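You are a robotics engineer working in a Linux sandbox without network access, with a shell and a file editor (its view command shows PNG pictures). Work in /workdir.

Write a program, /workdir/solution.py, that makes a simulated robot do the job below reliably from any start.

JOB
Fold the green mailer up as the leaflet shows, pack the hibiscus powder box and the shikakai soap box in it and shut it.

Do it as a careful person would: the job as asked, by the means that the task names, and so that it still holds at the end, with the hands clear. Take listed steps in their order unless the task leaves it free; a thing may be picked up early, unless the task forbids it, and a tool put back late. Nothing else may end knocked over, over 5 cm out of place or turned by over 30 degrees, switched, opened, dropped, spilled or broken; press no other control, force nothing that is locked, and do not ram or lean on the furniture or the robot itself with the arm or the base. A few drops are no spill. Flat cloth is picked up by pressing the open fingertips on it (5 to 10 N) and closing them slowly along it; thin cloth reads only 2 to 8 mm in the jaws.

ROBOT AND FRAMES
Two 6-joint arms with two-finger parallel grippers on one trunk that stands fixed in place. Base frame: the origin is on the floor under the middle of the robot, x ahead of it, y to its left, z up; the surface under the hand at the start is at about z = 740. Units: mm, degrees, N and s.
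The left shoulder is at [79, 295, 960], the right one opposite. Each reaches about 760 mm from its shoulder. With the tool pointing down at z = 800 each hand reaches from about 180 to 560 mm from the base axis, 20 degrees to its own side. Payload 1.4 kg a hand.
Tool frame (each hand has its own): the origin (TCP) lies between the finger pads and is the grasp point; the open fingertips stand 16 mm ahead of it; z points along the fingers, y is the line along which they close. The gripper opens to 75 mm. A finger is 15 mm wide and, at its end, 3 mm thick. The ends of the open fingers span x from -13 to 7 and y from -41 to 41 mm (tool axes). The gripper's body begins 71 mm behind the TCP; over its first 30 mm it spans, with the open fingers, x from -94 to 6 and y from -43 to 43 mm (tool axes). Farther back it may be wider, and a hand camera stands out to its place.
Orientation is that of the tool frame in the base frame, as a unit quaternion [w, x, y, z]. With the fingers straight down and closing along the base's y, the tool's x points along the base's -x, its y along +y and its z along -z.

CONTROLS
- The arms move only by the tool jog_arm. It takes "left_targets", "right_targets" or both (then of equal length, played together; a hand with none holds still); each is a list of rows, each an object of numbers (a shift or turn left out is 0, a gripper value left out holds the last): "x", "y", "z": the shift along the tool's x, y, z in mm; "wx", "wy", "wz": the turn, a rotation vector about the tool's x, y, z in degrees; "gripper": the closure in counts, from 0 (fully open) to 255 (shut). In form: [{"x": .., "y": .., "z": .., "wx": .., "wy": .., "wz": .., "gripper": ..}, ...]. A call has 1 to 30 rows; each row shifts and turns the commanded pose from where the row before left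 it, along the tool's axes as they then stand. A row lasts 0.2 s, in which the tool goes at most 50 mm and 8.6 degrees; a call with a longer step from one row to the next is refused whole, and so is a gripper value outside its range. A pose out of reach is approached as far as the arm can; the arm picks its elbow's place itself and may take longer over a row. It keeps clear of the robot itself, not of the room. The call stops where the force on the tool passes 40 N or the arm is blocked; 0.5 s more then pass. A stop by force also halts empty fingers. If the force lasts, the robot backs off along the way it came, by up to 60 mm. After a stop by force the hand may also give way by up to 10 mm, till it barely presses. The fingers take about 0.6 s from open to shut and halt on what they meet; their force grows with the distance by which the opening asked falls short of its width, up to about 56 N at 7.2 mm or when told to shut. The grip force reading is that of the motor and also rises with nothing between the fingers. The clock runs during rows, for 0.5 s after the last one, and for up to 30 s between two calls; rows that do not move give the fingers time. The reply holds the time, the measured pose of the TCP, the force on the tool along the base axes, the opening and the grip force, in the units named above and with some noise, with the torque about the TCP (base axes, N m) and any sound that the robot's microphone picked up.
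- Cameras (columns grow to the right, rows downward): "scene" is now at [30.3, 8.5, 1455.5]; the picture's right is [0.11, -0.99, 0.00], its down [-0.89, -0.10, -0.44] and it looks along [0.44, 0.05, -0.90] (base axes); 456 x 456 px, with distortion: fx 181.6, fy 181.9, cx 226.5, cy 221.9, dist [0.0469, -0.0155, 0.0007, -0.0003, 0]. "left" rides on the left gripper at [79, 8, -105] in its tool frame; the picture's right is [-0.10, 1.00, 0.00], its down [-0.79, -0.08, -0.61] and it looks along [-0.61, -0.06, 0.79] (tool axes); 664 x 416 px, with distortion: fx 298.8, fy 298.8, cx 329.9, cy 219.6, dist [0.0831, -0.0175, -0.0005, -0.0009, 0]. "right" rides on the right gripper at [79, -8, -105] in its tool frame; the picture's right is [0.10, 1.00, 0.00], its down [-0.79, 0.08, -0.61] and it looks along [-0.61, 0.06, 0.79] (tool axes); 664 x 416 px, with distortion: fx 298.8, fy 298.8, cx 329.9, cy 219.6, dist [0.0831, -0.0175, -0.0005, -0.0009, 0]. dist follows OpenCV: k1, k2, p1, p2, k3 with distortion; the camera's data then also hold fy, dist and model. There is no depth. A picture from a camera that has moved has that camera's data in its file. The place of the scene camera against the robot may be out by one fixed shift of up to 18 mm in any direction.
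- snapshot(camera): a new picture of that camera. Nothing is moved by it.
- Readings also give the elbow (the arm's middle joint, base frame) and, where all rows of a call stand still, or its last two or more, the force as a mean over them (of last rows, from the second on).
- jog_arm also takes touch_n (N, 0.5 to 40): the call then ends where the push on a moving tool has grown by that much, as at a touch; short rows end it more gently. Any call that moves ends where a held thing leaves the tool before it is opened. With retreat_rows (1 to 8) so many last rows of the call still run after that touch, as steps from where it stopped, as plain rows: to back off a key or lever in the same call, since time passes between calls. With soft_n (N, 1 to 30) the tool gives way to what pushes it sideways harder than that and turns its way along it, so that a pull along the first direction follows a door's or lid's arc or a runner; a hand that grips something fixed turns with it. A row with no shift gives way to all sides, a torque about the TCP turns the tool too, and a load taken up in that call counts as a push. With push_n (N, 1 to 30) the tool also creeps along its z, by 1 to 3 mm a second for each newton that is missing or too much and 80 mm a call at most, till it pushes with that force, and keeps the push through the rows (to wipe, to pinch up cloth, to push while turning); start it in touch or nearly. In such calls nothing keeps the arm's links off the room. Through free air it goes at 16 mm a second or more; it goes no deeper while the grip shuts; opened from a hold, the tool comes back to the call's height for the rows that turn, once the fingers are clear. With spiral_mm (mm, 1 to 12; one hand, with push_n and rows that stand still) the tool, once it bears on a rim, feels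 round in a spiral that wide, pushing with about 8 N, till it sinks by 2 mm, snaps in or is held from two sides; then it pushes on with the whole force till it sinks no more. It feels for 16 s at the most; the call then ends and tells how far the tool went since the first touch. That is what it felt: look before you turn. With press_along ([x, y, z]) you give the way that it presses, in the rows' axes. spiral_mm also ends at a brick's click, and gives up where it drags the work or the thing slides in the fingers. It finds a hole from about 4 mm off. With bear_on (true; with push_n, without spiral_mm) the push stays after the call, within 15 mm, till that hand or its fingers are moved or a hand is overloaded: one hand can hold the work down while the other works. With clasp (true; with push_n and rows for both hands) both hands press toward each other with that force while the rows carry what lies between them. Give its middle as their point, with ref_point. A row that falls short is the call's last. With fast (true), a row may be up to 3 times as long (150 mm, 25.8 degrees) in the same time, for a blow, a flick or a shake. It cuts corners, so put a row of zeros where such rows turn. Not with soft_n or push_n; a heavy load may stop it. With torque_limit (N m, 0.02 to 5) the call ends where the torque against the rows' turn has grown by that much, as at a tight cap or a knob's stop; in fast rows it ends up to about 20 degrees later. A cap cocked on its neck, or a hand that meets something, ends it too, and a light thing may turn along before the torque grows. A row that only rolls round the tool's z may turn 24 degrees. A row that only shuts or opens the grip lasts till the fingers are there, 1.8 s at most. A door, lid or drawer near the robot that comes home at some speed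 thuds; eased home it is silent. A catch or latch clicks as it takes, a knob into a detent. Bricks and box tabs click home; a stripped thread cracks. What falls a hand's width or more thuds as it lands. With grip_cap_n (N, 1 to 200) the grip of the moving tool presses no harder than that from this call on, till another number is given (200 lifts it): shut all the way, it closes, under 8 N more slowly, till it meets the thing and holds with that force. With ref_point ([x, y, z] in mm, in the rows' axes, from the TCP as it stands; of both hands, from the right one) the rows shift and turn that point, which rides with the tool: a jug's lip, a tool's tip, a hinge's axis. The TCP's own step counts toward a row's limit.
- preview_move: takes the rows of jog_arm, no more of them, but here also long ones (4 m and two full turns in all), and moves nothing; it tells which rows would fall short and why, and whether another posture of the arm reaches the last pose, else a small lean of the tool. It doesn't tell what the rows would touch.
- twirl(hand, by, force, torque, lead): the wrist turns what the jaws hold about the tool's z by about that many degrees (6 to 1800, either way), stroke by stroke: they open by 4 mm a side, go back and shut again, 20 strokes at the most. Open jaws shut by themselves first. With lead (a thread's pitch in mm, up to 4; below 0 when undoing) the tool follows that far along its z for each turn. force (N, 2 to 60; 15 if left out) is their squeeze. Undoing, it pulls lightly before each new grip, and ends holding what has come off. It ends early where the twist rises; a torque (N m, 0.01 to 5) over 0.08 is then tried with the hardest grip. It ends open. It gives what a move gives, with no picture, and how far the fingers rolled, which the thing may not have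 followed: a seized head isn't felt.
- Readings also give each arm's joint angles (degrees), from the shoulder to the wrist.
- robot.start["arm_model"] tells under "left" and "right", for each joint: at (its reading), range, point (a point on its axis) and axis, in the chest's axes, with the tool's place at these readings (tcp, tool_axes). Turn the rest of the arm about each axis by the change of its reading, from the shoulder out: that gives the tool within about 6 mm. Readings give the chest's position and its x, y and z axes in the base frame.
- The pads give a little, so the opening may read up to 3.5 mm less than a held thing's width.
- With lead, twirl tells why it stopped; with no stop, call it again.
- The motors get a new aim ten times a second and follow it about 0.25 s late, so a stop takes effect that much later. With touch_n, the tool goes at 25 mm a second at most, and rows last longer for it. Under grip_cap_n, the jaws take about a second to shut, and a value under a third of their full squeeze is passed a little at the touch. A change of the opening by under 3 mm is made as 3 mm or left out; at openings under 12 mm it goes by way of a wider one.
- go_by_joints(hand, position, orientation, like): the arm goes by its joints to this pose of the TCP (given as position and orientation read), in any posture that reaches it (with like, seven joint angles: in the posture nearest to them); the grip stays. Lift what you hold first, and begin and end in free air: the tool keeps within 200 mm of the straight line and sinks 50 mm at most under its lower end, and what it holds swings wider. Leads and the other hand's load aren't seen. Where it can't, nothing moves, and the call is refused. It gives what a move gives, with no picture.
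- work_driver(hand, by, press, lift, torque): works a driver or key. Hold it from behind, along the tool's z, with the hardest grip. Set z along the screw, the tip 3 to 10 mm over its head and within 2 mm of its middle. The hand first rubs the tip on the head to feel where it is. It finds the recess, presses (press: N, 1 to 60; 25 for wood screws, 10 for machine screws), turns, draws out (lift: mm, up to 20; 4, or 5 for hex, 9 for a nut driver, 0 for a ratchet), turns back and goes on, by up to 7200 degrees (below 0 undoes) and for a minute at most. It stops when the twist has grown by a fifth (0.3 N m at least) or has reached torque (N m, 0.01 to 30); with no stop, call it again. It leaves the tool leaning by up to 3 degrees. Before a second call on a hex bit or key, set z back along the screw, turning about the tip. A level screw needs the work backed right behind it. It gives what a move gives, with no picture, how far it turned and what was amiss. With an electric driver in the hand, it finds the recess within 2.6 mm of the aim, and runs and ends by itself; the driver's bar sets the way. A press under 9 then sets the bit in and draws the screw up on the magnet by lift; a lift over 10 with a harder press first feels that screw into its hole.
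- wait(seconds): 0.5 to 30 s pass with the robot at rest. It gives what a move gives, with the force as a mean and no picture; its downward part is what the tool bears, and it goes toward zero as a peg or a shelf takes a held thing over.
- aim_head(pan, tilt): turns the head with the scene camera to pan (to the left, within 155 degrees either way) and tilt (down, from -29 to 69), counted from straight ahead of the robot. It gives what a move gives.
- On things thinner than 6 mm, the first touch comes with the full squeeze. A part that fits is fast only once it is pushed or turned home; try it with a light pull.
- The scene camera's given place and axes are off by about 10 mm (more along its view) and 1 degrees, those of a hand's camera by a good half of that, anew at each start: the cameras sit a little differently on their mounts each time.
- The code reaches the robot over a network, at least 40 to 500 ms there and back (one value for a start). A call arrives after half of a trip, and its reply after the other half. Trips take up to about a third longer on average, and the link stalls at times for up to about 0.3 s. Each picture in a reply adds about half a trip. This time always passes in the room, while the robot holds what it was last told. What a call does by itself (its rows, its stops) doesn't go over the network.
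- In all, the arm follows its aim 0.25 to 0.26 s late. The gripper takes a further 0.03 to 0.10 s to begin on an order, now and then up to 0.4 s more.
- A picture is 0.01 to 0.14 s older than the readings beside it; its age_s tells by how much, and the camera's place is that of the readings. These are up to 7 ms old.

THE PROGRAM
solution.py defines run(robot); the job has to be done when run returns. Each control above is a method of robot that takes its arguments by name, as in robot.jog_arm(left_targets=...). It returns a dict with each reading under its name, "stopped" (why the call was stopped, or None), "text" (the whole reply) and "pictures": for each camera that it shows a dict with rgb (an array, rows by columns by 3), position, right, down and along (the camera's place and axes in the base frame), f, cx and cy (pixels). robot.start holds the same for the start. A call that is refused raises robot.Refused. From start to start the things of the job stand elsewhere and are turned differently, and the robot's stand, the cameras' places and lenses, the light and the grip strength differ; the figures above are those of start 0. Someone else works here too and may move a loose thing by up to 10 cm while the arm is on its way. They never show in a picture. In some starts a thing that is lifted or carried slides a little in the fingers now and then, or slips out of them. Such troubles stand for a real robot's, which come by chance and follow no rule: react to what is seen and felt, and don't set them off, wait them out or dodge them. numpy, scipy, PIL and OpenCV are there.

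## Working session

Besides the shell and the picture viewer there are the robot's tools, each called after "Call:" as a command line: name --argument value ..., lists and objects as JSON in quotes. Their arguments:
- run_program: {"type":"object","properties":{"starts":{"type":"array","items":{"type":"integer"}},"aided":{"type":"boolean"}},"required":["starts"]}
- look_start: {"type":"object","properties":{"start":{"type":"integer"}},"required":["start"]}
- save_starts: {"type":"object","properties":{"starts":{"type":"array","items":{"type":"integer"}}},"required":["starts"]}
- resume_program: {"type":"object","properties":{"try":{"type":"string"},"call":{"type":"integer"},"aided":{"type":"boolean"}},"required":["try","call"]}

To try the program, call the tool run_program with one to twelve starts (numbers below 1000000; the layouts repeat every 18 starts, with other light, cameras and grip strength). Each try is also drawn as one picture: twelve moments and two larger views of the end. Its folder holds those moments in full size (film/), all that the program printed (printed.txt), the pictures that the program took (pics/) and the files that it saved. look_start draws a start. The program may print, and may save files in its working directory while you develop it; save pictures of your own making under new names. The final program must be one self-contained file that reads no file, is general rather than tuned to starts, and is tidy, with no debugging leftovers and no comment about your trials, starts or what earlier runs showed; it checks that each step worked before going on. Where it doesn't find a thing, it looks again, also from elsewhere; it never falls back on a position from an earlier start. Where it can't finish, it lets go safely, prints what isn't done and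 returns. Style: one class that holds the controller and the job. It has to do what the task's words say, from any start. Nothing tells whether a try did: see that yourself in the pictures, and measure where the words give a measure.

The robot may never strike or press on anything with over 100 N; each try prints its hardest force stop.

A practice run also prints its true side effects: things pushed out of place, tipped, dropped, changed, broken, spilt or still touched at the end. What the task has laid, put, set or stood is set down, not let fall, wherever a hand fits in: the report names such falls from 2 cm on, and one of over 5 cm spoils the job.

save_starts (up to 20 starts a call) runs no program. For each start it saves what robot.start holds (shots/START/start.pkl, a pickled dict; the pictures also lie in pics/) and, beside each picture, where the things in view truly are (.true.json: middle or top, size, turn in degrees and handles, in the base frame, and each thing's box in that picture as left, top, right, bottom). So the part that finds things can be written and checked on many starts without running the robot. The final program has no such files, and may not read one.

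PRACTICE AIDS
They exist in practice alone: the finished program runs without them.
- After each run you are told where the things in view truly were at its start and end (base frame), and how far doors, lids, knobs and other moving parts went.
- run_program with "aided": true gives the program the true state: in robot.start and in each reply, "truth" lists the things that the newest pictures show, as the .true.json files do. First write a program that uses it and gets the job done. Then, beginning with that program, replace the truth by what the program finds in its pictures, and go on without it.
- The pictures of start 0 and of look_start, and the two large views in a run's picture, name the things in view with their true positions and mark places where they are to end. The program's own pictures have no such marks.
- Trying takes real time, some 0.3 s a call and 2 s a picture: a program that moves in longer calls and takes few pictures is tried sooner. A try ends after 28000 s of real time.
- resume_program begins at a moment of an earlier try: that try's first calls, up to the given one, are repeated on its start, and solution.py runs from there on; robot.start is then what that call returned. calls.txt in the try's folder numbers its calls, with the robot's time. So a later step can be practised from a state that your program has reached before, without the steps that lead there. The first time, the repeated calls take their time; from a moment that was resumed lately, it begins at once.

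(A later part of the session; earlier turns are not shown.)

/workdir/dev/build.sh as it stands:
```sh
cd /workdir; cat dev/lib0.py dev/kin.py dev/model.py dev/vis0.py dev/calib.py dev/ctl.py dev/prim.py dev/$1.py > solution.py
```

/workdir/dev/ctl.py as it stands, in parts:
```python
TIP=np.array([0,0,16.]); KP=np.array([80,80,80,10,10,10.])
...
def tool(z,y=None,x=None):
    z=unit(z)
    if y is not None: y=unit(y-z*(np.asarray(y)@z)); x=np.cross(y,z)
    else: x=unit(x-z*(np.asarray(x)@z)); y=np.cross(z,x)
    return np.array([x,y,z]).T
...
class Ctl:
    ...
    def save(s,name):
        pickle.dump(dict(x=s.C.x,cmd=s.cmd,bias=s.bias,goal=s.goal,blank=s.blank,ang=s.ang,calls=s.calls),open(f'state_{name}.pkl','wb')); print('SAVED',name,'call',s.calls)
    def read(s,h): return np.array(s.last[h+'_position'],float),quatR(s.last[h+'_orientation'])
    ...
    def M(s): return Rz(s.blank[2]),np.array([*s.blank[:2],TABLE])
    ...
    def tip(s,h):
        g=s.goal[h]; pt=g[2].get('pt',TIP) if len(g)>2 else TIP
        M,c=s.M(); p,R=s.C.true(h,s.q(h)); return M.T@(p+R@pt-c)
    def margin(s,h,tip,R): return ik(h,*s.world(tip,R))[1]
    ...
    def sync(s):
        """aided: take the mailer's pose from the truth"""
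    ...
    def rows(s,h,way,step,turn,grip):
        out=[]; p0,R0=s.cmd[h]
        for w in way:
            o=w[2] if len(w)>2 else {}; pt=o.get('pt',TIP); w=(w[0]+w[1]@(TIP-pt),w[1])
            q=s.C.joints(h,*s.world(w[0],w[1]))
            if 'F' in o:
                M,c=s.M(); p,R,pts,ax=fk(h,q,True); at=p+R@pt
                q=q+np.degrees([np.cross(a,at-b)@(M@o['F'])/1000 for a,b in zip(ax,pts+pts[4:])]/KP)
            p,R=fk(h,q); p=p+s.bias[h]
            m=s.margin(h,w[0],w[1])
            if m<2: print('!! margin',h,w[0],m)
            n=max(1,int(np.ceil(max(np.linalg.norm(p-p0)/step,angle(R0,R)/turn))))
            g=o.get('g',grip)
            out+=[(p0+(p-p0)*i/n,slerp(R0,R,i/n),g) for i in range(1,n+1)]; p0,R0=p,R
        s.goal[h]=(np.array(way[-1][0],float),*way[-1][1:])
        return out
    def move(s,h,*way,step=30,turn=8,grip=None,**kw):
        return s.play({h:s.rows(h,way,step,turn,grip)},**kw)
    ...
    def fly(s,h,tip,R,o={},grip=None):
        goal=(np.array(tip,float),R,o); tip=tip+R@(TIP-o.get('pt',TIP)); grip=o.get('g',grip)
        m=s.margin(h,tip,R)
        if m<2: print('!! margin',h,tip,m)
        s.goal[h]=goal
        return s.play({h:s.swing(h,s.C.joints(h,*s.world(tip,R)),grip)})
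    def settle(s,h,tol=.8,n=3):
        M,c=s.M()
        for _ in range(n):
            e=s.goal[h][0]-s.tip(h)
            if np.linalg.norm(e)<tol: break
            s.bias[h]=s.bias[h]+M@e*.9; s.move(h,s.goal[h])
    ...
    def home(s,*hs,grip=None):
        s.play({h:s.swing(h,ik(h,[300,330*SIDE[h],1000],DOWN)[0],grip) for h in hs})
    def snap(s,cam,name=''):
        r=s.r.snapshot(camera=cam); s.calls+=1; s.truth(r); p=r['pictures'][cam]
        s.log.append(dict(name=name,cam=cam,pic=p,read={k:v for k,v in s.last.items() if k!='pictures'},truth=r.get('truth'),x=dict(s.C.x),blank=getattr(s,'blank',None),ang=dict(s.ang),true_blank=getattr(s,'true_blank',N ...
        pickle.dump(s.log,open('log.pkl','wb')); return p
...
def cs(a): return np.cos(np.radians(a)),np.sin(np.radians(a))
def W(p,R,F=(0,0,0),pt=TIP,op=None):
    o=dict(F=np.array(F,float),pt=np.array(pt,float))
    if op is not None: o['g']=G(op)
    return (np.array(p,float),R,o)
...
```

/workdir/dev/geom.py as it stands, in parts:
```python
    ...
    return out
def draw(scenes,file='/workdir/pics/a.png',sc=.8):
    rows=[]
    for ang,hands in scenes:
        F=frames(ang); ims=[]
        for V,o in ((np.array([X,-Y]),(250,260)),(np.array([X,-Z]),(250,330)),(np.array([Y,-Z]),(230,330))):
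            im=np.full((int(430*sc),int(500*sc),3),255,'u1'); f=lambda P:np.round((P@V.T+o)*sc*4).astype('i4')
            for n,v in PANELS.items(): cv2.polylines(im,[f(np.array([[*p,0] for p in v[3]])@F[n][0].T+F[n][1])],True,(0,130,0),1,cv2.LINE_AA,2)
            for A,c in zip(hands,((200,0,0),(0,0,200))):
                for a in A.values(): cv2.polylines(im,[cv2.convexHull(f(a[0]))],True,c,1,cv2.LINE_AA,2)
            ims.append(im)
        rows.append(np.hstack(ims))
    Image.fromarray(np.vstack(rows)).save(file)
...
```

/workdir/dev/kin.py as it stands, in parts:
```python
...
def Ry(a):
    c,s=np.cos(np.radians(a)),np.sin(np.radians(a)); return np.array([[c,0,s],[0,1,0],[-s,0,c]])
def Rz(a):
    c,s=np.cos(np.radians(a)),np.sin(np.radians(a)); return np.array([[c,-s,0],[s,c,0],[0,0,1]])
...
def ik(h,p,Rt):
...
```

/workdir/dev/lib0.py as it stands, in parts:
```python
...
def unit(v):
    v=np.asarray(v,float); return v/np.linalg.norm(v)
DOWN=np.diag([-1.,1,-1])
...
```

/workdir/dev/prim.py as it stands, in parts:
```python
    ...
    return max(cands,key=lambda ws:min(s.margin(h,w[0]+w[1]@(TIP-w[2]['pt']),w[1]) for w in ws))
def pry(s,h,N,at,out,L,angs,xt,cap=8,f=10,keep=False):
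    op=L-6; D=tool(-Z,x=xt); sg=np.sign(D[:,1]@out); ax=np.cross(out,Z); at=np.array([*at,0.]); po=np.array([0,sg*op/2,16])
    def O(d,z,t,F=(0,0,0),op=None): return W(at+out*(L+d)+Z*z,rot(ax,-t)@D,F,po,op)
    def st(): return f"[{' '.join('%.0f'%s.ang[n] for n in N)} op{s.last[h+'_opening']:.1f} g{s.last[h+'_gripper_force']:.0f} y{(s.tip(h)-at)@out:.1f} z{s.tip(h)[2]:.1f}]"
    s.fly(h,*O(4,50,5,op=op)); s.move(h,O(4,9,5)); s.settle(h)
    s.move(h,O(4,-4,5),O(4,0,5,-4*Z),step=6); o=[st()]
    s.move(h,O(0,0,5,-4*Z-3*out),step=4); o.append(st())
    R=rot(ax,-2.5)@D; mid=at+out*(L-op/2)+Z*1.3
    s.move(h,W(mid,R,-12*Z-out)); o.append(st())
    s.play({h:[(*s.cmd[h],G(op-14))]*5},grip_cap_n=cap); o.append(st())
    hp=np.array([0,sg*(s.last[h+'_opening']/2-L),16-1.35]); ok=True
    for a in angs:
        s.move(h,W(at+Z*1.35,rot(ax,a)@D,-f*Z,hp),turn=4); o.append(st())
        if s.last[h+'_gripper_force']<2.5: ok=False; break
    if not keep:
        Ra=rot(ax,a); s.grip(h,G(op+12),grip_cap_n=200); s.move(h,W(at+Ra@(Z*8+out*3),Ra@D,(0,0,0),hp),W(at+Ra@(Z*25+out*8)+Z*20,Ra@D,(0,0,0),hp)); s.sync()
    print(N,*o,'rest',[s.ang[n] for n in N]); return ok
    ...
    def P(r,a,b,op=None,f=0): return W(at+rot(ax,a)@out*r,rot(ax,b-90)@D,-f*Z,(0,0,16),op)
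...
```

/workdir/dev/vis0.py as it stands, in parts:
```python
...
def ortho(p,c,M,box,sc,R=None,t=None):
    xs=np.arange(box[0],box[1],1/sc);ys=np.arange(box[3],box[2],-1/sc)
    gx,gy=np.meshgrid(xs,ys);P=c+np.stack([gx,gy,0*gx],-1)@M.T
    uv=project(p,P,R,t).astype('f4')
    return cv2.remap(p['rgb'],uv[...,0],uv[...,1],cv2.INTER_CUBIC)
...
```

Call:
resume_program --try "028_start13" --call 11 --aided true

```text
start 13: the program ran to its end; ended at 85 s after 43 calls; force stops 0; side effects: none; picture: runs/029_start13/film.png
truly, at the start (base frame, mm): green mailer middle [409.0, -35.0, 741.0], turned -80.0 degrees; hibiscus powder box middle [502.0, 205.0, 749.0], turned 17.0 degrees; green mailer inside top [413.0, -35.0, 743.0], turned -80.0 degrees; shikakai soap box middle [372.0, 252.0, 749.0], turned -177.0 degrees; green mailer left inner wall middle [376.0, 156.0, 741.0], turned to 0.0 degrees (shut 90.0, open 0.0); green mailer left wall top middle [382.0, 122.0, 741.0], turned to 0.0 degrees (shut 90.0, open 0.0); green mailer left outer wall middle [388.0, 88.0, 741.0], turned to -0.0 degrees (shut 90.0, open 0.0); green mailer left front ear middle [304.0, 63.0, 741.0], turned to -0.0 degrees (shut 90.0, open 0.0); folded uniform shorts middle [378.0, -617.0, 763.0], turned -90.0 degrees; green mailer left back ear middle [475.0, 93.0, 741.0], turned to 0.0 degrees (shut 90.0, open 0.0); folded uniform shorts middle [366.0, -627.0, 747.0], turned -91.0 degrees; green mailer right inner wall middle [442.0, -227.0, 741.0], turned to 0.0 degrees (shut 90.0, open 0.0); green mailer left lid wing middle [563.0, 98.0, 741.0], turned to 0.0 degrees (shut 90.0, open 0.0); green mailer front wall middle [323.0, -50.0, 741.0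], turned to 0.0 degrees (shut 90.0, open 0.0); green mailer right front ear middle [343.0, -163.0, 741.0], turned to -0.0 degrees (shut 90.0, open 0.0); green mailer right wall top middle [436.0, -193.0, 741.0], turned to 0.0 degrees (shut 90.0, open 0.0)
truly, at the end (base frame, mm): green mailer middle [405.0, -46.0, 742.0], turned -77.0 degrees; hibiscus powder box middle [502.0, 205.0, 749.0], turned 17.0 degrees; green mailer inside top [409.0, -45.0, 743.0], turned -77.0 degrees; shikakai soap box middle [372.0, 252.0, 749.0], turned -177.0 degrees; green mailer right back ear middle [515.0, -138.0, 742.0], turned to 0.0 degrees (shut 90.0, open 0.0); green mailer right outer wall middle [433.0, -167.0, 742.0], turned to 0.2 degrees (shut 90.0, open 0.0); green mailer right wall top middle [440.0, -201.0, 742.0], turned to -1.4 degrees (shut 90.0, open 0.0); green mailer right inner wall middle [448.0, -234.0, 747.0], turned to 10.5 degrees (shut 90.0, open 0.0); green mailer right lid wing middle [599.0, -109.0, 742.0], turned to 0.2 degrees (shut 90.0, open 0.0); green mailer left outer wall middle [377.0, 76.0, 742.0], turned to 0.1 degrees (shut 90.0, open 0.0); green mailer left back ear middle [464.0, 86.0, 742.0], turned to 0.2 degrees (shut 90.0, open 0.0); green mailer back wall middle [491.0, -26.0, 742.0], turned to -0.0 degrees (shut 90.0, open 0.0); green mailer left wall top middle [369.0, 110.0, 742.0], turned to 0.0 degrees (shut 90.0, open 0.0); green mailer left front ear middle [295.0, 47.0, 742.0], turned to 0.2 degrees (shut 90.0, open 0.0); green mailer left inner wall middle [362.0, 144.0, 742.0], turned to 0.0 degrees (shut 90.0, open 0.0); green mailer right front ear middle [346.0, -177.0, 742.0], turned to 0.0 degrees (shut 90.0, open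 0.0)
truly, parts that move: green mailer left inner wall turns from 90 (shut) to 0 (open) degrees: 0 at the start, 0 to 0 on the way, 0 at the end; green mailer left wall top turns from 90 (shut) to 0 (open) degrees: 0 at the start, 0 to 0 on the way, 0 at the end; green mailer left outer wall turns from 90 (shut) to 0 (open) degrees: -0 at the start, -0 to 0.3 on the way, 0.1 at the end; green mailer left front ear turns from 90 (shut) to 0 (open) degrees: -0 at the start, -0 to 0.2 on the way, 0.2 at the end; green mailer left back ear turns from 90 (shut) to 0 (open) degrees: 0 at the start, 0 to 0.2 on the way, 0.2 at the end; green mailer right inner wall turns from 90 (shut) to 0 (open) degrees: 0 at the start, 0 to 37.6 on the way, 10.5 at the end; green mailer left lid wing turns from 90 (shut) to 0 (open) degrees: 0 at the start, 0 to 0.3 on the way, 0.3 at the end; green mailer front wall turns from 90 (shut) to 0 (open) degrees: 0 at the start, 0 to 0.1 on the way, 0.1 at the end
oulder); short by 16.0 mm and 6.0 degrees)
!! margin right [234.2   0.   11.9] -11.299892917623907
   >> right hand out of reach, approached as far as the arm can: row 1 (row 1: joint 4 at its end (1 is at the shoulder); short by 21.0 mm and 4.0 degrees)
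!! margin right [234.2   0.   11.9] -11.299892917623907
   >> right hand out of reach, approached as far as the arm can: row 1 (row 1: joint 4 at its end (1 is at the shoulder); short by 19.0 mm and 4.0 degrees)
!! margin right [234.2   0.   11.9] -11.299892917623907
   >> right hand out of reach, approached as far as the arm can: row 1 (row 1: joint 4 at its end (1 is at the shoulder); short by 18.0 mm and 3.0 degrees)
!! margin right [206.    0.   10.9] 0.24561018283672809
!! margin right [201.7   0.   22.5] 0.8546150172638534
!! margin right [201.7   0.   22.5] 0.8546150172638534
['innerR', 'topR', 'outerR'] [7 -3 -0 op19.5] [5 -4 -1 op19.3] [10 -1 0 op0.0] [10 -1 0 op0.0]
(405.0, -45.0, 742.0, -77.0, 0) [ 400.  -60. -125.]
(405.0, -45.0, 742.0, -77.0, 0) [405.2 -45.  -76.7] [10.4, -1.4, 0.0]
SAVED turned call 75
!! margin right [116.1 186.   52.1] -47.68537161274844
!! margin right [116.1 186.   11.1] -45.42470128190587
!! margin right [116.1 186.   11.1] -45.42470128190587
   >> right hand out of reach, approached as far as the arm can: row 1 (row 1: the arm can't take that pose from this posture; short by 25.0 mm and 0.0 degrees)
!! margin right [116.1 186.   11.1] -45.42470128190587
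   >> right hand out of reach, approached as far as the arm can: row 1 (row 1: the arm can't take that pose from this posture; short by 25.0 mm and 0.0 degrees)
!! margin right [116.1 186.   11.1] -45.42470128190587
   >> right hand out of reach, approached as far as the arm can: row 1 (row 1: the arm can't take that pose from this posture; short by 25.0 mm and 0.0 degrees)
!! margin right [116.1 186.   -1.9] -44.994012918783255
!! margin right [116.1 186.    2.1] -45.11175779339516
!! margin right [112.1 186.    2.1] -45.214957941377975
!! margin right [112.  186.    1.3] -45.57826673102005
!! margin right [116. 186.   6.] -48.52768099832417
!! margin right [113.6 186.   14.6] -55.09866239946291
!! margin right [112.9 186.   21.8] -55.395953812469656
!! margin right [110.3 186.   59.3] -57.51092873615045
['wingR', 'lid'] [-0 0 op47.7 g0 y67.9 z-1.4] [-0 0 op47.9 g2 y65.3 z-1.1] [0 0 op47.5 g0 y43.1 z-1.6] [0 0 op39.5 g8 y39.9 z-1.3] [0 0 op39.5 g7 y7.7 z2.4] [0 0 op34.6 g0 y9.8 z-3.5] rest [0.2, 0.0]
SAVED wing call 89
```

```bash
cd /workdir; head -c 1500 runs/028_start13/calls.txt; echo; sed -n 34,50p runs/028_start13/calls.txt | cut -c1-150
```

```text
1 1.2 s jog_arm
2 5.3 s jog_arm
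3 5.5 s snapshot
4 7.4 s jog_arm
5 7.5 s snapshot
6 9.8 s jog_arm
7 10.0 s snapshot
8 12.7 s jog_arm
9 12.9 s snapshot
10 14.7 s jog_arm
11 14.9 s snapshot
12 18.2 s jog_arm
13 18.4 s snapshot
14 21.5 s jog_arm
15 21.7 s snapshot
16 24.2 s jog_arm
17 24.4 s snapshot
18 27.0 s jog_arm
19 31.1 s jog_arm
20 31.2 s snapshot
21 33.7 s jog_arm
22 33.9 s snapshot
23 36.8 s jog_arm
24 37.0 s snapshot
25 40.8 s jog_arm
26 41.0 s snapshot
27 44.7 s jog_arm
28 44.9 s snapshot
29 49.1 s jog_arm
30 49.4 s snapshot
31 51.5 s jog_arm
32 51.7 s snapshot
33 53.5 s jog_arm
34 53.8 s snapshot
35 56.6 s jog_arm
36 56.9 s snapshot
37 60.0 s jog_arm
38 61.0 s jog_arm
39 62.0 s jog_arm
40 62.9 s jog_arm
41 64.6 s jog_arm
42 67.5 s jog_arm
43 69.1 s jog_arm
44 69.3 s snapshot
45 72.1 s jog_arm
46 72.3 s snapshot
47 75.1 s jog_arm
48 76.2 s jog_arm
49 77.2 s jog_arm
50 78.1 s jog_arm
51 79.0 s jog_arm
52 80.7 s jog_arm
53 82.8 s jog_arm
54 83.9 s jog_arm
55 86.2 s jog_arm
56 88.2 s jog_arm
57 89.5 s jog_arm
58 91.0 s jog_arm
59 91.2 s snapshot
60 93.4 s jog_arm
61 94.5 s jog_arm
62 95.4 s jog_arm
63 96.3 s jog_arm
64 97.2 s jog_arm
65 98.7 s jog_arm
66 100.4 s jog_arm
67 101.3 s jog_arm
68 107.9 s jog_arm
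69 109.4 s jog_arm
70 110.9 s jog_arm
71 112.6 s jog_arm
72 114.6 s jog_arm
73 116.0 s jog_arm
74 117.5 s jog_arm
75 117.7 s snapshot
76 121.5 s jog_arm
77 122.6 s jog_arm
78 123.5 s jog_arm
79 125.0 s jog_arm
80 127.2 s jog_arm
81 128.4 s jog_arm
82 134.8 s jog_arm
8
34 53.8 s snapshot
35 56.6 s jog_arm
36 56.9 s snapshot
37 60.0 s jog_arm
38 61.0 s jog_arm
39 62.0 s jog_arm
40 62.9 s jog_arm
41 64.6 s jog_arm
42 67.5 s jog_arm
43 69.1 s jog_arm
44 69.3 s snapshot
45 72.1 s jog_arm
46 72.3 s snapshot
47 75.1 s jog_arm
48 76.2 s jog_arm
49 77.2 s jog_arm
50 78.1 s jog_arm
```

```bash
cd /workdir/dev; python3 - <<'E'
import re
t=open('ctl.py').read()
t=t.replace("if m<2: print('!! margin',h,w[0],m)","if m<1: raise RuntimeError(f'margin {h} {w[0]} {m} {q}')").replace("if m<2: print('!! margin',h,tip,m)","if m<1: raise RuntimeError(f'margin {h} {tip} {m}')")
open('ctl.py','w').write(t)
E
cat > e22.py <<'E'
def run(robot):
    s=Ctl(robot,('028_start13','near')); h='right'
    def drag(at,y,op,f,d,a=0):
        R=max((tool(-Z,y=np.array(y)*k) for k in (1,-1)),key=lambda R:min(s.margin(h,[*at,0],R),s.margin(h,[*at,0],Rz(a)@R))); b0=s.blank.copy()
        s.fly(h,*W([*at,40],R,op=op)); s.move(h,W([*at,12],R)); s.settle(h); s.move(h,W([*at,-5],R),W([*at,1],R,[0,0,-f]),step=8); p0=s.tip(h)
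        s.move(h,W([at[0]+d[0],at[1]+d[1],1],Rz(a)@R,[*(unit(d)*(1+f*.4)),-f]),turn=4,step=10); p1=s.tip(h); M,c=s.M(); F=M.T@s.last[h+'_wrist_force']
        s.move(h,W(p1+Z*5,Rz(a)@R),W(p1+Z*40,Rz(a)@R)); s.snap('scene'); s.sync(); M2,c2=s.M()
        print(at,op,f,a,'tip moved',p1-p0,F,'| blank',M.T@(c2+M2@[*at,0]-c)-[*at,0],round(s.blank[2]-b0[2],1))
    drag((194,0),Y,0,4,(0,80)); drag((194,0),Y,0,8,(0,-80)); drag((194,0),X,30,8,(0,80)); drag((194,0),Y,60,8,(0,-80),-20)
    drag((0,0),Y,0,5,(0,70)); drag((0,0),Y,0,10,(60,0));  drag((0,0),Y,0,15,(-60,0)); drag((0,0),Y,75,8,(0,-70),-25)
E
sh build.sh e22
```

```text
(no output)
```

Call:
resume_program --try "028_start13" --call 46 --aided true

```text
start 13: the program ran to its end; ended at 170 s after 64 calls; force stops 0; side effects: none; picture: runs/030_start13/film.png
truly, at the start (base frame, mm): green mailer middle [409.0, -35.0, 741.0], turned -80.0 degrees; hibiscus powder box middle [502.0, 205.0, 749.0], turned 17.0 degrees; green mailer inside top [413.0, -35.0, 743.0], turned -80.0 degrees; shikakai soap box middle [372.0, 252.0, 749.0], turned -177.0 degrees; green mailer left inner wall middle [376.0, 156.0, 741.0], turned to 0.0 degrees (shut 90.0, open 0.0); green mailer left wall top middle [382.0, 122.0, 741.0], turned to 0.0 degrees (shut 90.0, open 0.0); green mailer left outer wall middle [388.0, 88.0, 741.0], turned to -0.0 degrees (shut 90.0, open 0.0); green mailer left front ear middle [304.0, 63.0, 741.0], turned to -0.0 degrees (shut 90.0, open 0.0); folded uniform shorts middle [378.0, -617.0, 763.0], turned -90.0 degrees; green mailer left back ear middle [475.0, 93.0, 741.0], turned to 0.0 degrees (shut 90.0, open 0.0); folded uniform shorts middle [366.0, -627.0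, 747.0], turned -91.0 degrees; green mailer right inner wall middle [442.0, -227.0, 741.0], turned to 0.0 degrees (shut 90.0, open 0.0); green mailer left lid wing middle [563.0, 98.0, 741.0], turned to 0.0 degrees (shut 90.0, open 0.0); green mailer front wall middle [323.0, -50.0, 741.0], turned to 0.0 degrees (shut 90.0, open 0.0); green mailer right front ear middle [343.0, -163.0, 741.0], turned to -0.0 degrees (shut 90.0, open 0.0); green mailer right wall top middle [436.0, -193.0, 741.0], turned to 0.0 degrees (shut 90.0, open 0.0)
truly, at the end (base frame, mm): green mailer middle [375.0, -57.0, 742.0], turned -84.0 degrees; hibiscus powder box middle [502.0, 205.0, 749.0], turned 17.0 degrees; green mailer inside top [379.0, -57.0, 743.0], turned -84.0 degrees; shikakai soap box middle [372.0, 252.0, 749.0], turned -177.0 degrees; green mailer front wall middle [288.0, -66.0, 742.0], turned to 0.2 degrees (shut 90.0, open 0.0); green mailer back wall middle [463.0, -48.0, 742.0], turned to -0.0 degrees (shut 90.0, open 0.0); green mailer right outer wall middle [389.0, -181.0, 742.0], turned to 0.0 degrees (shut 90.0, open 0.0); green mailer right front ear middle [301.0, -181.0, 742.0], turned to 0.0 degrees (shut 90.0, open 0.0); green mailer left outer wall middle [362.0, 67.0, 742.0], turned to 0.1 degrees (shut 90.0, open 0.0); green mailer left front ear middle [277.0, 48.0, 742.0], turned to 0.3 degrees (shut 90.0, open 0.0); green mailer right back ear middle [474.0, -162.0, 742.0], turned to 0.3 degrees (shut 90.0, open 0.0); green mailer right wall top middle [392.0, -216.0, 742.0], turned to -0.1 degrees (shut 90.0, open 0.0); green mailer left back ear middle [449.0, 66.0, 742.0], turned to 0.3 degrees (shut 90.0, open 0.0); green mailer left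 wall top middle [358.0, 102.0, 742.0], turned to 0.0 degrees (shut 90.0, open 0.0); green mailer right inner wall middle [396.0, -250.0, 742.0], turned to 0.1 degrees (shut 90.0, open 0.0); green mailer lid middle [549.0, -39.0, 742.0], turned to 0.0 degrees (shut 90.0, open 0.0)
truly, parts that move: green mailer left inner wall turns from 90 (shut) to 0 (open) degrees: 0 at the start, 0 to 0 on the way, 0 at the end; green mailer left wall top turns from 90 (shut) to 0 (open) degrees: 0 at the start, 0 to 0 on the way, 0 at the end; green mailer left outer wall turns from 90 (shut) to 0 (open) degrees: -0 at the start, -0 to 0.4 on the way, 0.1 at the end; green mailer left front ear turns from 90 (shut) to 0 (open) degrees: -0 at the start, -0 to 0.3 on the way, 0.3 at the end; green mailer left back ear turns from 90 (shut) to 0 (open) degrees: 0 at the start, 0 to 0.3 on the way, 0.3 at the end; green mailer right inner wall turns from 90 (shut) to 0 (open) degrees: 0 at the start, 0 to 0.2 on the way, 0.1 at the end; green mailer left lid wing turns from 90 (shut) to 0 (open) degrees: 0 at the start, 0 to 0.1 on the way, 0.1 at the end; green mailer front wall turns from 90 (shut) to 0 (open) degrees: 0 at the start, 0 to 0.2 on the way, 0.2 at the end
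(194, 0) 0 4 0 tip moved [-2.2 83.7  0.1] [ 0.3 -5.5  3.2] | blank [-2.2 77.3  0. ] 11.3
(194, 0) 0 8 0 tip moved [  3.  -74.4   0.3] [0.1 6.1 9.6] | blank [  2.6 -69.1   0. ] -8.8
(194, 0) 30 8 0 tip moved [ 0.9 81.7 -0.3] [-0.3 -5.5  8.3] | blank [ 2.2 79.4  0. ] 9.9
(194, 0) 60 8 -20 tip moved [  4.7 -75.    0.6] [ 1.5  4.3 10.8] | blank [  1.4 -67.4   0. ] -12.6
(0, 0) 0 5 0 tip moved [-1.5 67.7 -0.2] [ 2.2 -9.2  7.5] | blank [-2.5 49.7  0. ] -1.2
(0, 0) 0 10 0 tip moved [56.3  1.3  0.3] [-5.8 -0.1 11.1] | blank [42.6 -3.   0. ] 6.1
(0, 0) 0 15 0 tip moved [-66.6  -3.    0.4] [ 6.6  0.5 15. ] | blank [-52.   -1.9   0. ] -2.1
(0, 0) 75 8 -25 tip moved [  0.5 -71.8   0.3] [-0.9  5.4  9.6] | blank [ -3.5 -50.4   0. ] -7.1
```

```bash
cd /workdir/dev; cat >> prim.py <<'E'
GRABS=np.array([(194,0),(-194,0),(105,186),(-105,186),(0,257),(116,-88),(-116,-88),(116,88),(-116,88),(0,30)],float); COM=np.array([0,65.])
def turn2(yaw,p):
    c,n=cs(yaw); return np.stack([c*p[...,0]-n*p[...,1],n*p[...,0]+c*p[...,1]],-1)
def dragged(b,p,d):
    yaw=b[...,2]; r=p-COM
    for _ in range(5):
        w=turn2(yaw,r); yaw=yaw+np.degrees(.74*.93*(w[...,0]*d[...,1]-w[...,1]*d[...,0])/5/(17000+(r*r).sum(-1)))
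    return np.concatenate([b[...,:2]+turn2(b[...,2],p)+.9*d-turn2(yaw,p),yaw[...,None]],-1)
def plan_drag(b,goal,grabs=GRABS):
    A=np.arange(16)*22.5; D=np.concatenate([np.stack(cs(A),1)*L for L in (20,45,80,130,200)]); P=np.repeat(grabs,len(D),0); D=np.tile(D,(len(grabs),1))
    def step(b):
        a=b[...,:2]+turn2(b[...,2],P); e=a+D; b2=dragged(b,P,D)
        ok=lambda y:(np.linalg.norm(a-[60,y],axis=-1)<480)&(np.linalg.norm(e-[60,y],axis=-1)<480)
        bad=~(ok(-300)|ok(300))|(a[...,0]<300)|(e[...,0]<300)|(b2[...,0]<300)
        return b2,np.hypot(np.linalg.norm(b2[...,:2]-goal[:2],axis=-1),((b2[...,2]-goal[2]+180)%360-180)*3.5)+bad*1e4,ok(-300),a
    b1,c1,right,a=step(np.array(b)[None]); k=np.nonzero(c1<1e4)[0]; c2=step(b1[k][:,None])[1].min(1)
    i=k[np.argmin(np.minimum(c1[k],c2+8)+.25*c1[k])]
    return 'right' if right[i] else 'left',P[i],D[i],b1[i]
def place(s,goal,grabs=GRABS,tol=18):
    goal=np.array(goal,float)
    for _ in range(10):
        e=s.blank-goal; e[2]=((e[2]+180)%360-180)*3.5
        if np.linalg.norm(e)<tol: break
        h,p,d,b1=plan_drag(s.blank,goal,grabs); M,c=s.M(); R=M.T@DOWN; d=M.T@[*d,0]; p=np.array([*p,0])
        s.fly(h,*W(p+Z*60,R,op=0)); s.move(h,W(p+Z*8,R),W(p-Z*4,R),W(p+Z,R,-6*Z),step=12); s.move(h,W(p+d+Z,R,unit(d)*3.5-6*Z),step=14)
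        q=s.tip(h); s.move(h,W(q+Z*5,R),W(q+Z*60,R)); s.home(h); s.snap('scene'); s.sync(); print(h,p,d,'want',b1,'got',s.blank)
E
cat > e21.py <<'E'
def run(robot):
    s=Ctl(robot,('028_start13','near')); h='right'
    place(s,(410,-30,-125)); s.save('turned')
    pry(s,h,['wingR','lid'],(82,186),X,54,(10,25,42),-Y); s.snap(h); s.save('wing')
E
sh build.sh e21
```

```text
(no output)
```

Call:
resume_program --try "028_start13" --call 46 --aided true

```text
start 13: the program crashed; ended at 128 s after 28 calls; force stops 0; side effects: hair mailer right dust is still touched; picture: runs/031_start13/film.png
truly, at the start (base frame, mm): green mailer middle [409.0, -35.0, 741.0], turned -80.0 degrees; hibiscus powder box middle [502.0, 205.0, 749.0], turned 17.0 degrees; green mailer inside top [413.0, -35.0, 743.0], turned -80.0 degrees; shikakai soap box middle [372.0, 252.0, 749.0], turned -177.0 degrees; green mailer left inner wall middle [376.0, 156.0, 741.0], turned to 0.0 degrees (shut 90.0, open 0.0); green mailer left wall top middle [382.0, 122.0, 741.0], turned to 0.0 degrees (shut 90.0, open 0.0); green mailer left outer wall middle [388.0, 88.0, 741.0], turned to -0.0 degrees (shut 90.0, open 0.0); green mailer left front ear middle [304.0, 63.0, 741.0], turned to -0.0 degrees (shut 90.0, open 0.0); folded uniform shorts middle [378.0, -617.0, 763.0], turned -90.0 degrees; green mailer left back ear middle [475.0, 93.0, 741.0], turned to 0.0 degrees (shut 90.0, open 0.0); folded uniform shorts middle [366.0, -627.0, 747.0], turned -91.0 degrees; green mailer right inner wall middle [442.0, -227.0, 741.0], turned to 0.0 degrees (shut 90.0, open 0.0); green mailer left lid wing middle [563.0, 98.0, 741.0], turned to 0.0 degrees (shut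 90.0, open 0.0); green mailer front wall middle [323.0, -50.0, 741.0], turned to 0.0 degrees (shut 90.0, open 0.0); green mailer right front ear middle [343.0, -163.0, 741.0], turned to -0.0 degrees (shut 90.0, open 0.0); green mailer right wall top middle [436.0, -193.0, 741.0], turned to 0.0 degrees (shut 90.0, open 0.0)
truly, at the end (base frame, mm): green mailer middle [398.0, -29.0, 742.0], turned -125.0 degrees; hibiscus powder box middle [590.0, 230.0, 749.0], turned 13.0 degrees; green mailer inside top [402.0, -31.0, 743.0], turned -125.0 degrees; shikakai soap box middle [373.0, 259.0, 749.0], turned -169.0 degrees; green mailer right lid wing middle [481.0, -216.0, 746.0], turned to 11.8 degrees (shut 90.0, open 0.0); green mailer right back ear middle [403.0, -173.0, 742.0], turned to 0.1 degrees (shut 90.0, open 0.0); green mailer lid middle [541.0, -130.0, 741.0], turned to 0.0 degrees (shut 90.0, open 0.0); green mailer tuck flap middle [608.0, -178.0, 742.0], turned to 0.1 degrees (shut 90.0, open 0.0); green mailer back wall middle [470.0, -80.0, 742.0], turned to -0.0 degrees (shut 90.0, open 0.0); green mailer right outer wall middle [326.0, -131.0, 742.0], turned to 0.0 degrees (shut 90.0, open 0.0); green mailer right wall top middle [306.0, -160.0, 742.0], turned to 0.0 degrees (shut 90.0, open 0.0); green mailer right inner wall middle [286.0, -188.0, 742.0], turned to 0.0 degrees (shut 90.0, open 0.0); green mailer left lid wing middle [602.0, -44.0, 742.0], turned to 0.0 degrees (shut 90.0, open 0.0); green mailer left back ear middle [536.0, 15.0, 742.0], turned to 0.1 degrees (shut 90.0, open 0.0); green mailer right front ear middle [261.0, -73.0, 742.0], turned to 0.1 degrees (shut 90.0, open 0.0); green mailer front wall middle [327.0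, 22.0, 742.0], turned to 0.0 degrees (shut 90.0, open 0.0)
truly, parts that move: green mailer left inner wall turns from 90 (shut) to 0 (open) degrees: 0 at the start, 0 to 0.1 on the way, 0.1 at the end; green mailer left wall top turns from 90 (shut) to 0 (open) degrees: 0 at the start, 0 to 0 on the way, -0 at the end; green mailer left outer wall turns from 90 (shut) to 0 (open) degrees: -0 at the start, -0 to -0 on the way, 0 at the end; green mailer left front ear turns from 90 (shut) to 0 (open) degrees: -0 at the start, -0 to -0 on the way, -0 at the end; green mailer left back ear turns from 90 (shut) to 0 (open) degrees: 0 at the start, 0 to 0.1 on the way, 0.1 at the end; green mailer right inner wall turns from 90 (shut) to 0 (open) degrees: 0 at the start, 0 to 0 on the way, 0 at the end; green mailer left lid wing turns from 90 (shut) to 0 (open) degrees: 0 at the start, 0 to 0 on the way, 0 at the end; green mailer front wall turns from 90 (shut) to 0 (open) degrees: 0 at the start, 0 to 0.1 on the way, 0 at the end
left [-194.    0.    0.] [-41.4 195.7   0. ] want [ 434.7   29.6 -106.5] got [411.5  10.3 -99.7]
right [116.  88.   0.] [106.1 -75.1   0. ] want [ 359.1  -60.8 -112.5] got [ 366.   -51.7 -113.4]
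left [-116.  -88.    0.] [-57.5  55.7   0. ] want [ 404.4  -28.2 -124.6] got [ 398.6  -28.8 -125.3]
SAVED turned call 64
Traceback (most recent call last):
  File "solution.py", line 437, in run
    pry(s,h,['wingR','lid'],(82,186),X,54,(10,25,42),-Y); s.snap(h); s.save('wing')
    ~~~^^^^^^^^^^^^^^^^^^^^^^^^^^^^^^^^^^^^^^^^^^^^^^^^^
  File "solution.py", line 385, in pry
    s.move(h,W(at+Z*1.35,rot(ax,a)@D,-f*Z,hp),turn=4); o.append(st())
    ~~~~~~^^^^^^^^^^^^^^^^^^^^^^^^^^^^^^^^^^^^^^^^^^^
  File "solution.py", line 307, in move
    return s.play({h:s.rows(h,way,step,turn,grip)},**kw)
                     ~~~~~~^^^^^^^^^^^^^^^^^^^^^^
  File "solution.py", line 300, in rows
    if m<1: raise RuntimeError(f'margin {h} {w[0]} {m} {q}')
            ^^^^^^^^^^^^^^^^^^^^^^^^^^^^^^^^^^^^^^^^^^^^^^^^
RuntimeError: margin right [111.7 186.   13.7] -10.406738135417598 [ 12.   89.8  14.9  93.2 105.2  48.8]
```

```bash
cd /workdir/dev; python3 - <<'E'
t=open('prim.py').read()
t=t.replace("def pry(s,h,N,at,out,L,angs,xt,cap=8,f=10,keep=False):\n    op=L-6; D=tool(-Z,x=xt); sg=np.sign(D[:,1]@out); ax=np.cross(out,Z); at=np.array([*at,0.]); po=np.array([0,sg*op/2,16])",
"def pry(s,h,N,at,out,L,angs,xt,cap=8,f=10,keep=False,lean=0):\n    op=L-6; D=tool(-Z,x=xt)@Ry(-lean); sg=np.sign(D[:,1]@out); ax=np.cross(out,Z); at=np.array([*at,0.]); cx=5*np.sign(lean); po=np.array([cx,sg*op/2,16])")
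t=t.replace("s.move(h,W(mid,R,-12*Z-out)); o","s.move(h,W(mid,R,-12*Z-out,(cx,0,16))); o").replace("hp=np.array([0,sg*(s.last[h+'_opening']/2-L),16-1.35])","hp=np.array([cx,sg*(s.last[h+'_opening']/2-L),16])-1.35*D[2]*-1")
open('prim.py','w').write(t)
E
cat > /tmp/a.py <<'E'
exec(open('/workdir/dev/geom.py').read())
print(tool(-Z,x=-Y)@Ry(-20))
for r in (200,250,300,350,400,450,480,520,560,600,640):
    o=[]
    for roll in (0,90):
        ok=[p for p in range(-60,90) if ik('right',np.array([60+r,-300,742.])-Ry(-p)@Rz(roll)@DOWN@TIP,Ry(-p)@Rz(roll)@DOWN)[1]>3]; o.append((min(ok),max(ok)) if ok else None)
    print(r,o)
E
python3 /tmp/a.py
cat > e21.py <<'E'
def run(robot):
    s=Ctl(robot,('031_start13','turned')); h='right'
    pry(s,h,['wingR','lid'],(82,186),X,54,(10,25,42),-Y,lean=20); s.snap(h); s.save('wing')
    pry(s,'left',['front'],(-30,-56.5),-Y,63,(10,20,30),-X,lean=20); s.snap('left')
E
sh build.sh e21
```

```text
[[ 0.  -1.   0. ]
 [-0.9  0.   0.3]
 [-0.3  0.  -0.9]]
200 [(-57, 29), (-59, 21)]
250 [(-47, 40), (-50, 32)]
300 [(-37, 55), (-41, 49)]
350 [(-28, 60), (-33, 54)]
400 [(-19, 65), (-25, 60)]
450 [(-8, 70), (-16, 65)]
480 [(-1, 73), (-10, 69)]
520 [(8, 77), (-1, 74)]
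560 [(17, 82), (8, 79)]
600 [(26, 87), (17, 86)]
640 [(35, 89), (26, 89)]
```

```bash
cd /workdir/dev; cat > e21.py <<'E'
def run(robot):
    s=Ctl(robot,('031_start13','turned')); h='right'
    pry(s,h,['wingR','lid'],(82,186),X,54,(10,25,42),-Y,lean=22); s.snap(h); s.save('wing')
    pry(s,h,['front'],(40,-56.5),-Y,63,(10,25,40,50),X,lean=15); s.snap(h); s.save('front')
E
sh build.sh e21
```

```text
(no output)
```

Call:
resume_program --try "031_start13" --call 64 --aided true

```text
start 13: the program crashed; ended at 129 s after 11 calls; force stops 0; side effects: hair mailer right dust is still touched; picture: runs/032_start13/film.png
truly, at the start (base frame, mm): green mailer middle [409.0, -35.0, 741.0], turned -80.0 degrees; hibiscus powder box middle [502.0, 205.0, 749.0], turned 17.0 degrees; green mailer inside top [413.0, -35.0, 743.0], turned -80.0 degrees; shikakai soap box middle [372.0, 252.0, 749.0], turned -177.0 degrees; green mailer left inner wall middle [376.0, 156.0, 741.0], turned to 0.0 degrees (shut 90.0, open 0.0); green mailer left wall top middle [382.0, 122.0, 741.0], turned to 0.0 degrees (shut 90.0, open 0.0); green mailer left outer wall middle [388.0, 88.0, 741.0], turned to -0.0 degrees (shut 90.0, open 0.0); green mailer left front ear middle [304.0, 63.0, 741.0], turned to -0.0 degrees (shut 90.0, open 0.0); folded uniform shorts middle [378.0, -617.0, 763.0], turned -90.0 degrees; green mailer left back ear middle [475.0, 93.0, 741.0], turned to 0.0 degrees (shut 90.0, open 0.0); folded uniform shorts middle [366.0, -627.0, 747.0], turned -91.0 degrees; green mailer right inner wall middle [442.0, -227.0, 741.0], turned to 0.0 degrees (shut 90.0, open 0.0); green mailer left lid wing middle [563.0, 98.0, 741.0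], turned to 0.0 degrees (shut 90.0, open 0.0); green mailer front wall middle [323.0, -50.0, 741.0], turned to 0.0 degrees (shut 90.0, open 0.0); green mailer right front ear middle [343.0, -163.0, 741.0], turned to -0.0 degrees (shut 90.0, open 0.0); green mailer right wall top middle [436.0, -193.0, 741.0], turned to 0.0 degrees (shut 90.0, open 0.0)
truly, at the end (base frame, mm): green mailer middle [399.0, -29.0, 742.0], turned -125.0 degrees; hibiscus powder box middle [590.0, 230.0, 749.0], turned 13.0 degrees; green mailer inside top [402.0, -31.0, 743.0], turned -125.0 degrees; shikakai soap box middle [373.0, 259.0, 749.0], turned -169.0 degrees; green mailer right lid wing middle [482.0, -214.0, 752.0], turned to 26.4 degrees (shut 90.0, open 0.0); green mailer right back ear middle [403.0, -173.0, 742.0], turned to 0.1 degrees (shut 90.0, open 0.0); green mailer lid middle [541.0, -130.0, 741.0], turned to 0.0 degrees (shut 90.0, open 0.0); green mailer tuck flap middle [608.0, -178.0, 742.0], turned to 0.1 degrees (shut 90.0, open 0.0); green mailer back wall middle [470.0, -80.0, 742.0], turned to -0.0 degrees (shut 90.0, open 0.0); green mailer right outer wall middle [326.0, -131.0, 742.0], turned to 0.0 degrees (shut 90.0, open 0.0); green mailer right wall top middle [306.0, -159.0, 742.0], turned to 0.0 degrees (shut 90.0, open 0.0); green mailer right inner wall middle [286.0, -187.0, 742.0], turned to 0.0 degrees (shut 90.0, open 0.0); green mailer left lid wing middle [602.0, -44.0, 742.0], turned to 0.0 degrees (shut 90.0, open 0.0); green mailer left back ear middle [536.0, 15.0, 742.0], turned to 0.1 degrees (shut 90.0, open 0.0); green mailer right front ear middle [261.0, -73.0, 742.0], turned to 0.1 degrees (shut 90.0, open 0.0); green mailer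 front wall middle [327.0, 22.0, 742.0], turned to 0.0 degrees (shut 90.0, open 0.0)
truly, parts that move: green mailer left inner wall turns from 90 (shut) to 0 (open) degrees: 0 at the start, 0 to 0.1 on the way, 0.1 at the end; green mailer left wall top turns from 90 (shut) to 0 (open) degrees: 0 at the start, 0 to 0 on the way, -0 at the end; green mailer left outer wall turns from 90 (shut) to 0 (open) degrees: -0 at the start, -0 to -0 on the way, 0 at the end; green mailer left front ear turns from 90 (shut) to 0 (open) degrees: -0 at the start, -0 to -0 on the way, -0 at the end; green mailer left back ear turns from 90 (shut) to 0 (open) degrees: 0 at the start, 0 to 0.1 on the way, 0.1 at the end; green mailer right inner wall turns from 90 (shut) to 0 (open) degrees: 0 at the start, 0 to 0 on the way, 0 at the end; green mailer left lid wing turns from 90 (shut) to 0 (open) degrees: 0 at the start, 0 to 0 on the way, 0 at the end; green mailer front wall turns from 90 (shut) to 0 (open) degrees: 0 at the start, 0 to 0.1 on the way, 0 at the end
Traceback (most recent call last):
  File "solution.py", line 436, in run
    pry(s,h,['wingR','lid'],(82,186),X,54,(10,25,42),-Y,lean=22); s.snap(h); s.save('wing')
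    ~~~^^^^^^^^^^^^^^^^^^^^^^^^^^^^^^^^^^^^^^^^^^^^^^^^^^^^^^^^^
  File "solution.py", line 385, in pry
    s.move(h,W(at+Z*1.35,rot(ax,a)@D,-f*Z,hp),turn=4); o.append(st())
    ~~~~~~^^^^^^^^^^^^^^^^^^^^^^^^^^^^^^^^^^^^^^^^^^^
  File "solution.py", line 307, in move
    return s.play({h:s.rows(h,way,step,turn,grip)},**kw)
                     ~~~~~~^^^^^^^^^^^^^^^^^^^^^^
  File "solution.py", line 300, in rows
    if m<1: raise RuntimeError(f'margin {h} {w[0]} {m} {q}')
            ^^^^^^^^^^^^^^^^^^^^^^^^^^^^^^^^^^^^^^^^^^^^^^^^
RuntimeError: margin right [105.5 190.6  23.3] -13.832858714237346 [ 21.5  92.   14.7  95.9 125.4  56.7]
```

```bash
cd /workdir; cat > /tmp/a.py <<'E'
exec(open('/workdir/dev/geom.py').read())
ims=[]
for k in range(18):
    st=pickle.load(open(f'/workdir/shots/{k}/start.pkl','rb')); p=st['pictures']['scene']
    sc=.26; im=ortho(p,np.array([0,0,740.]),Rz(-90),(-600,700,100,950),sc).astype(float); im=(255*(im/255)**.7).astype('u1').copy()
    f=lambda x,y:(int((-y+600)*sc),int((950-x)*sc))
    for x in range(200,900,200): cv2.line(im,f(x,600),f(x,-700),(255,255,255) if x==400 else (150,150,150),1)
    for y in range(-600,600,200): cv2.line(im,f(100,y),f(950,y),(255,255,255) if y==0 else (150,150,150),1)
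    cv2.putText(im,str(k),(5,20),0,.7,(255,255,0),2); ims.append(im)
Image.fromarray(np.vstack([np.hstack(ims[i:i+4]) if i<16 else np.hstack(ims[16:]+[ims[0]*0]*2) for i in range(0,18,4)])).save('pics/a.png')
E
python3 /tmp/a.py
```

```text
(no output)
```

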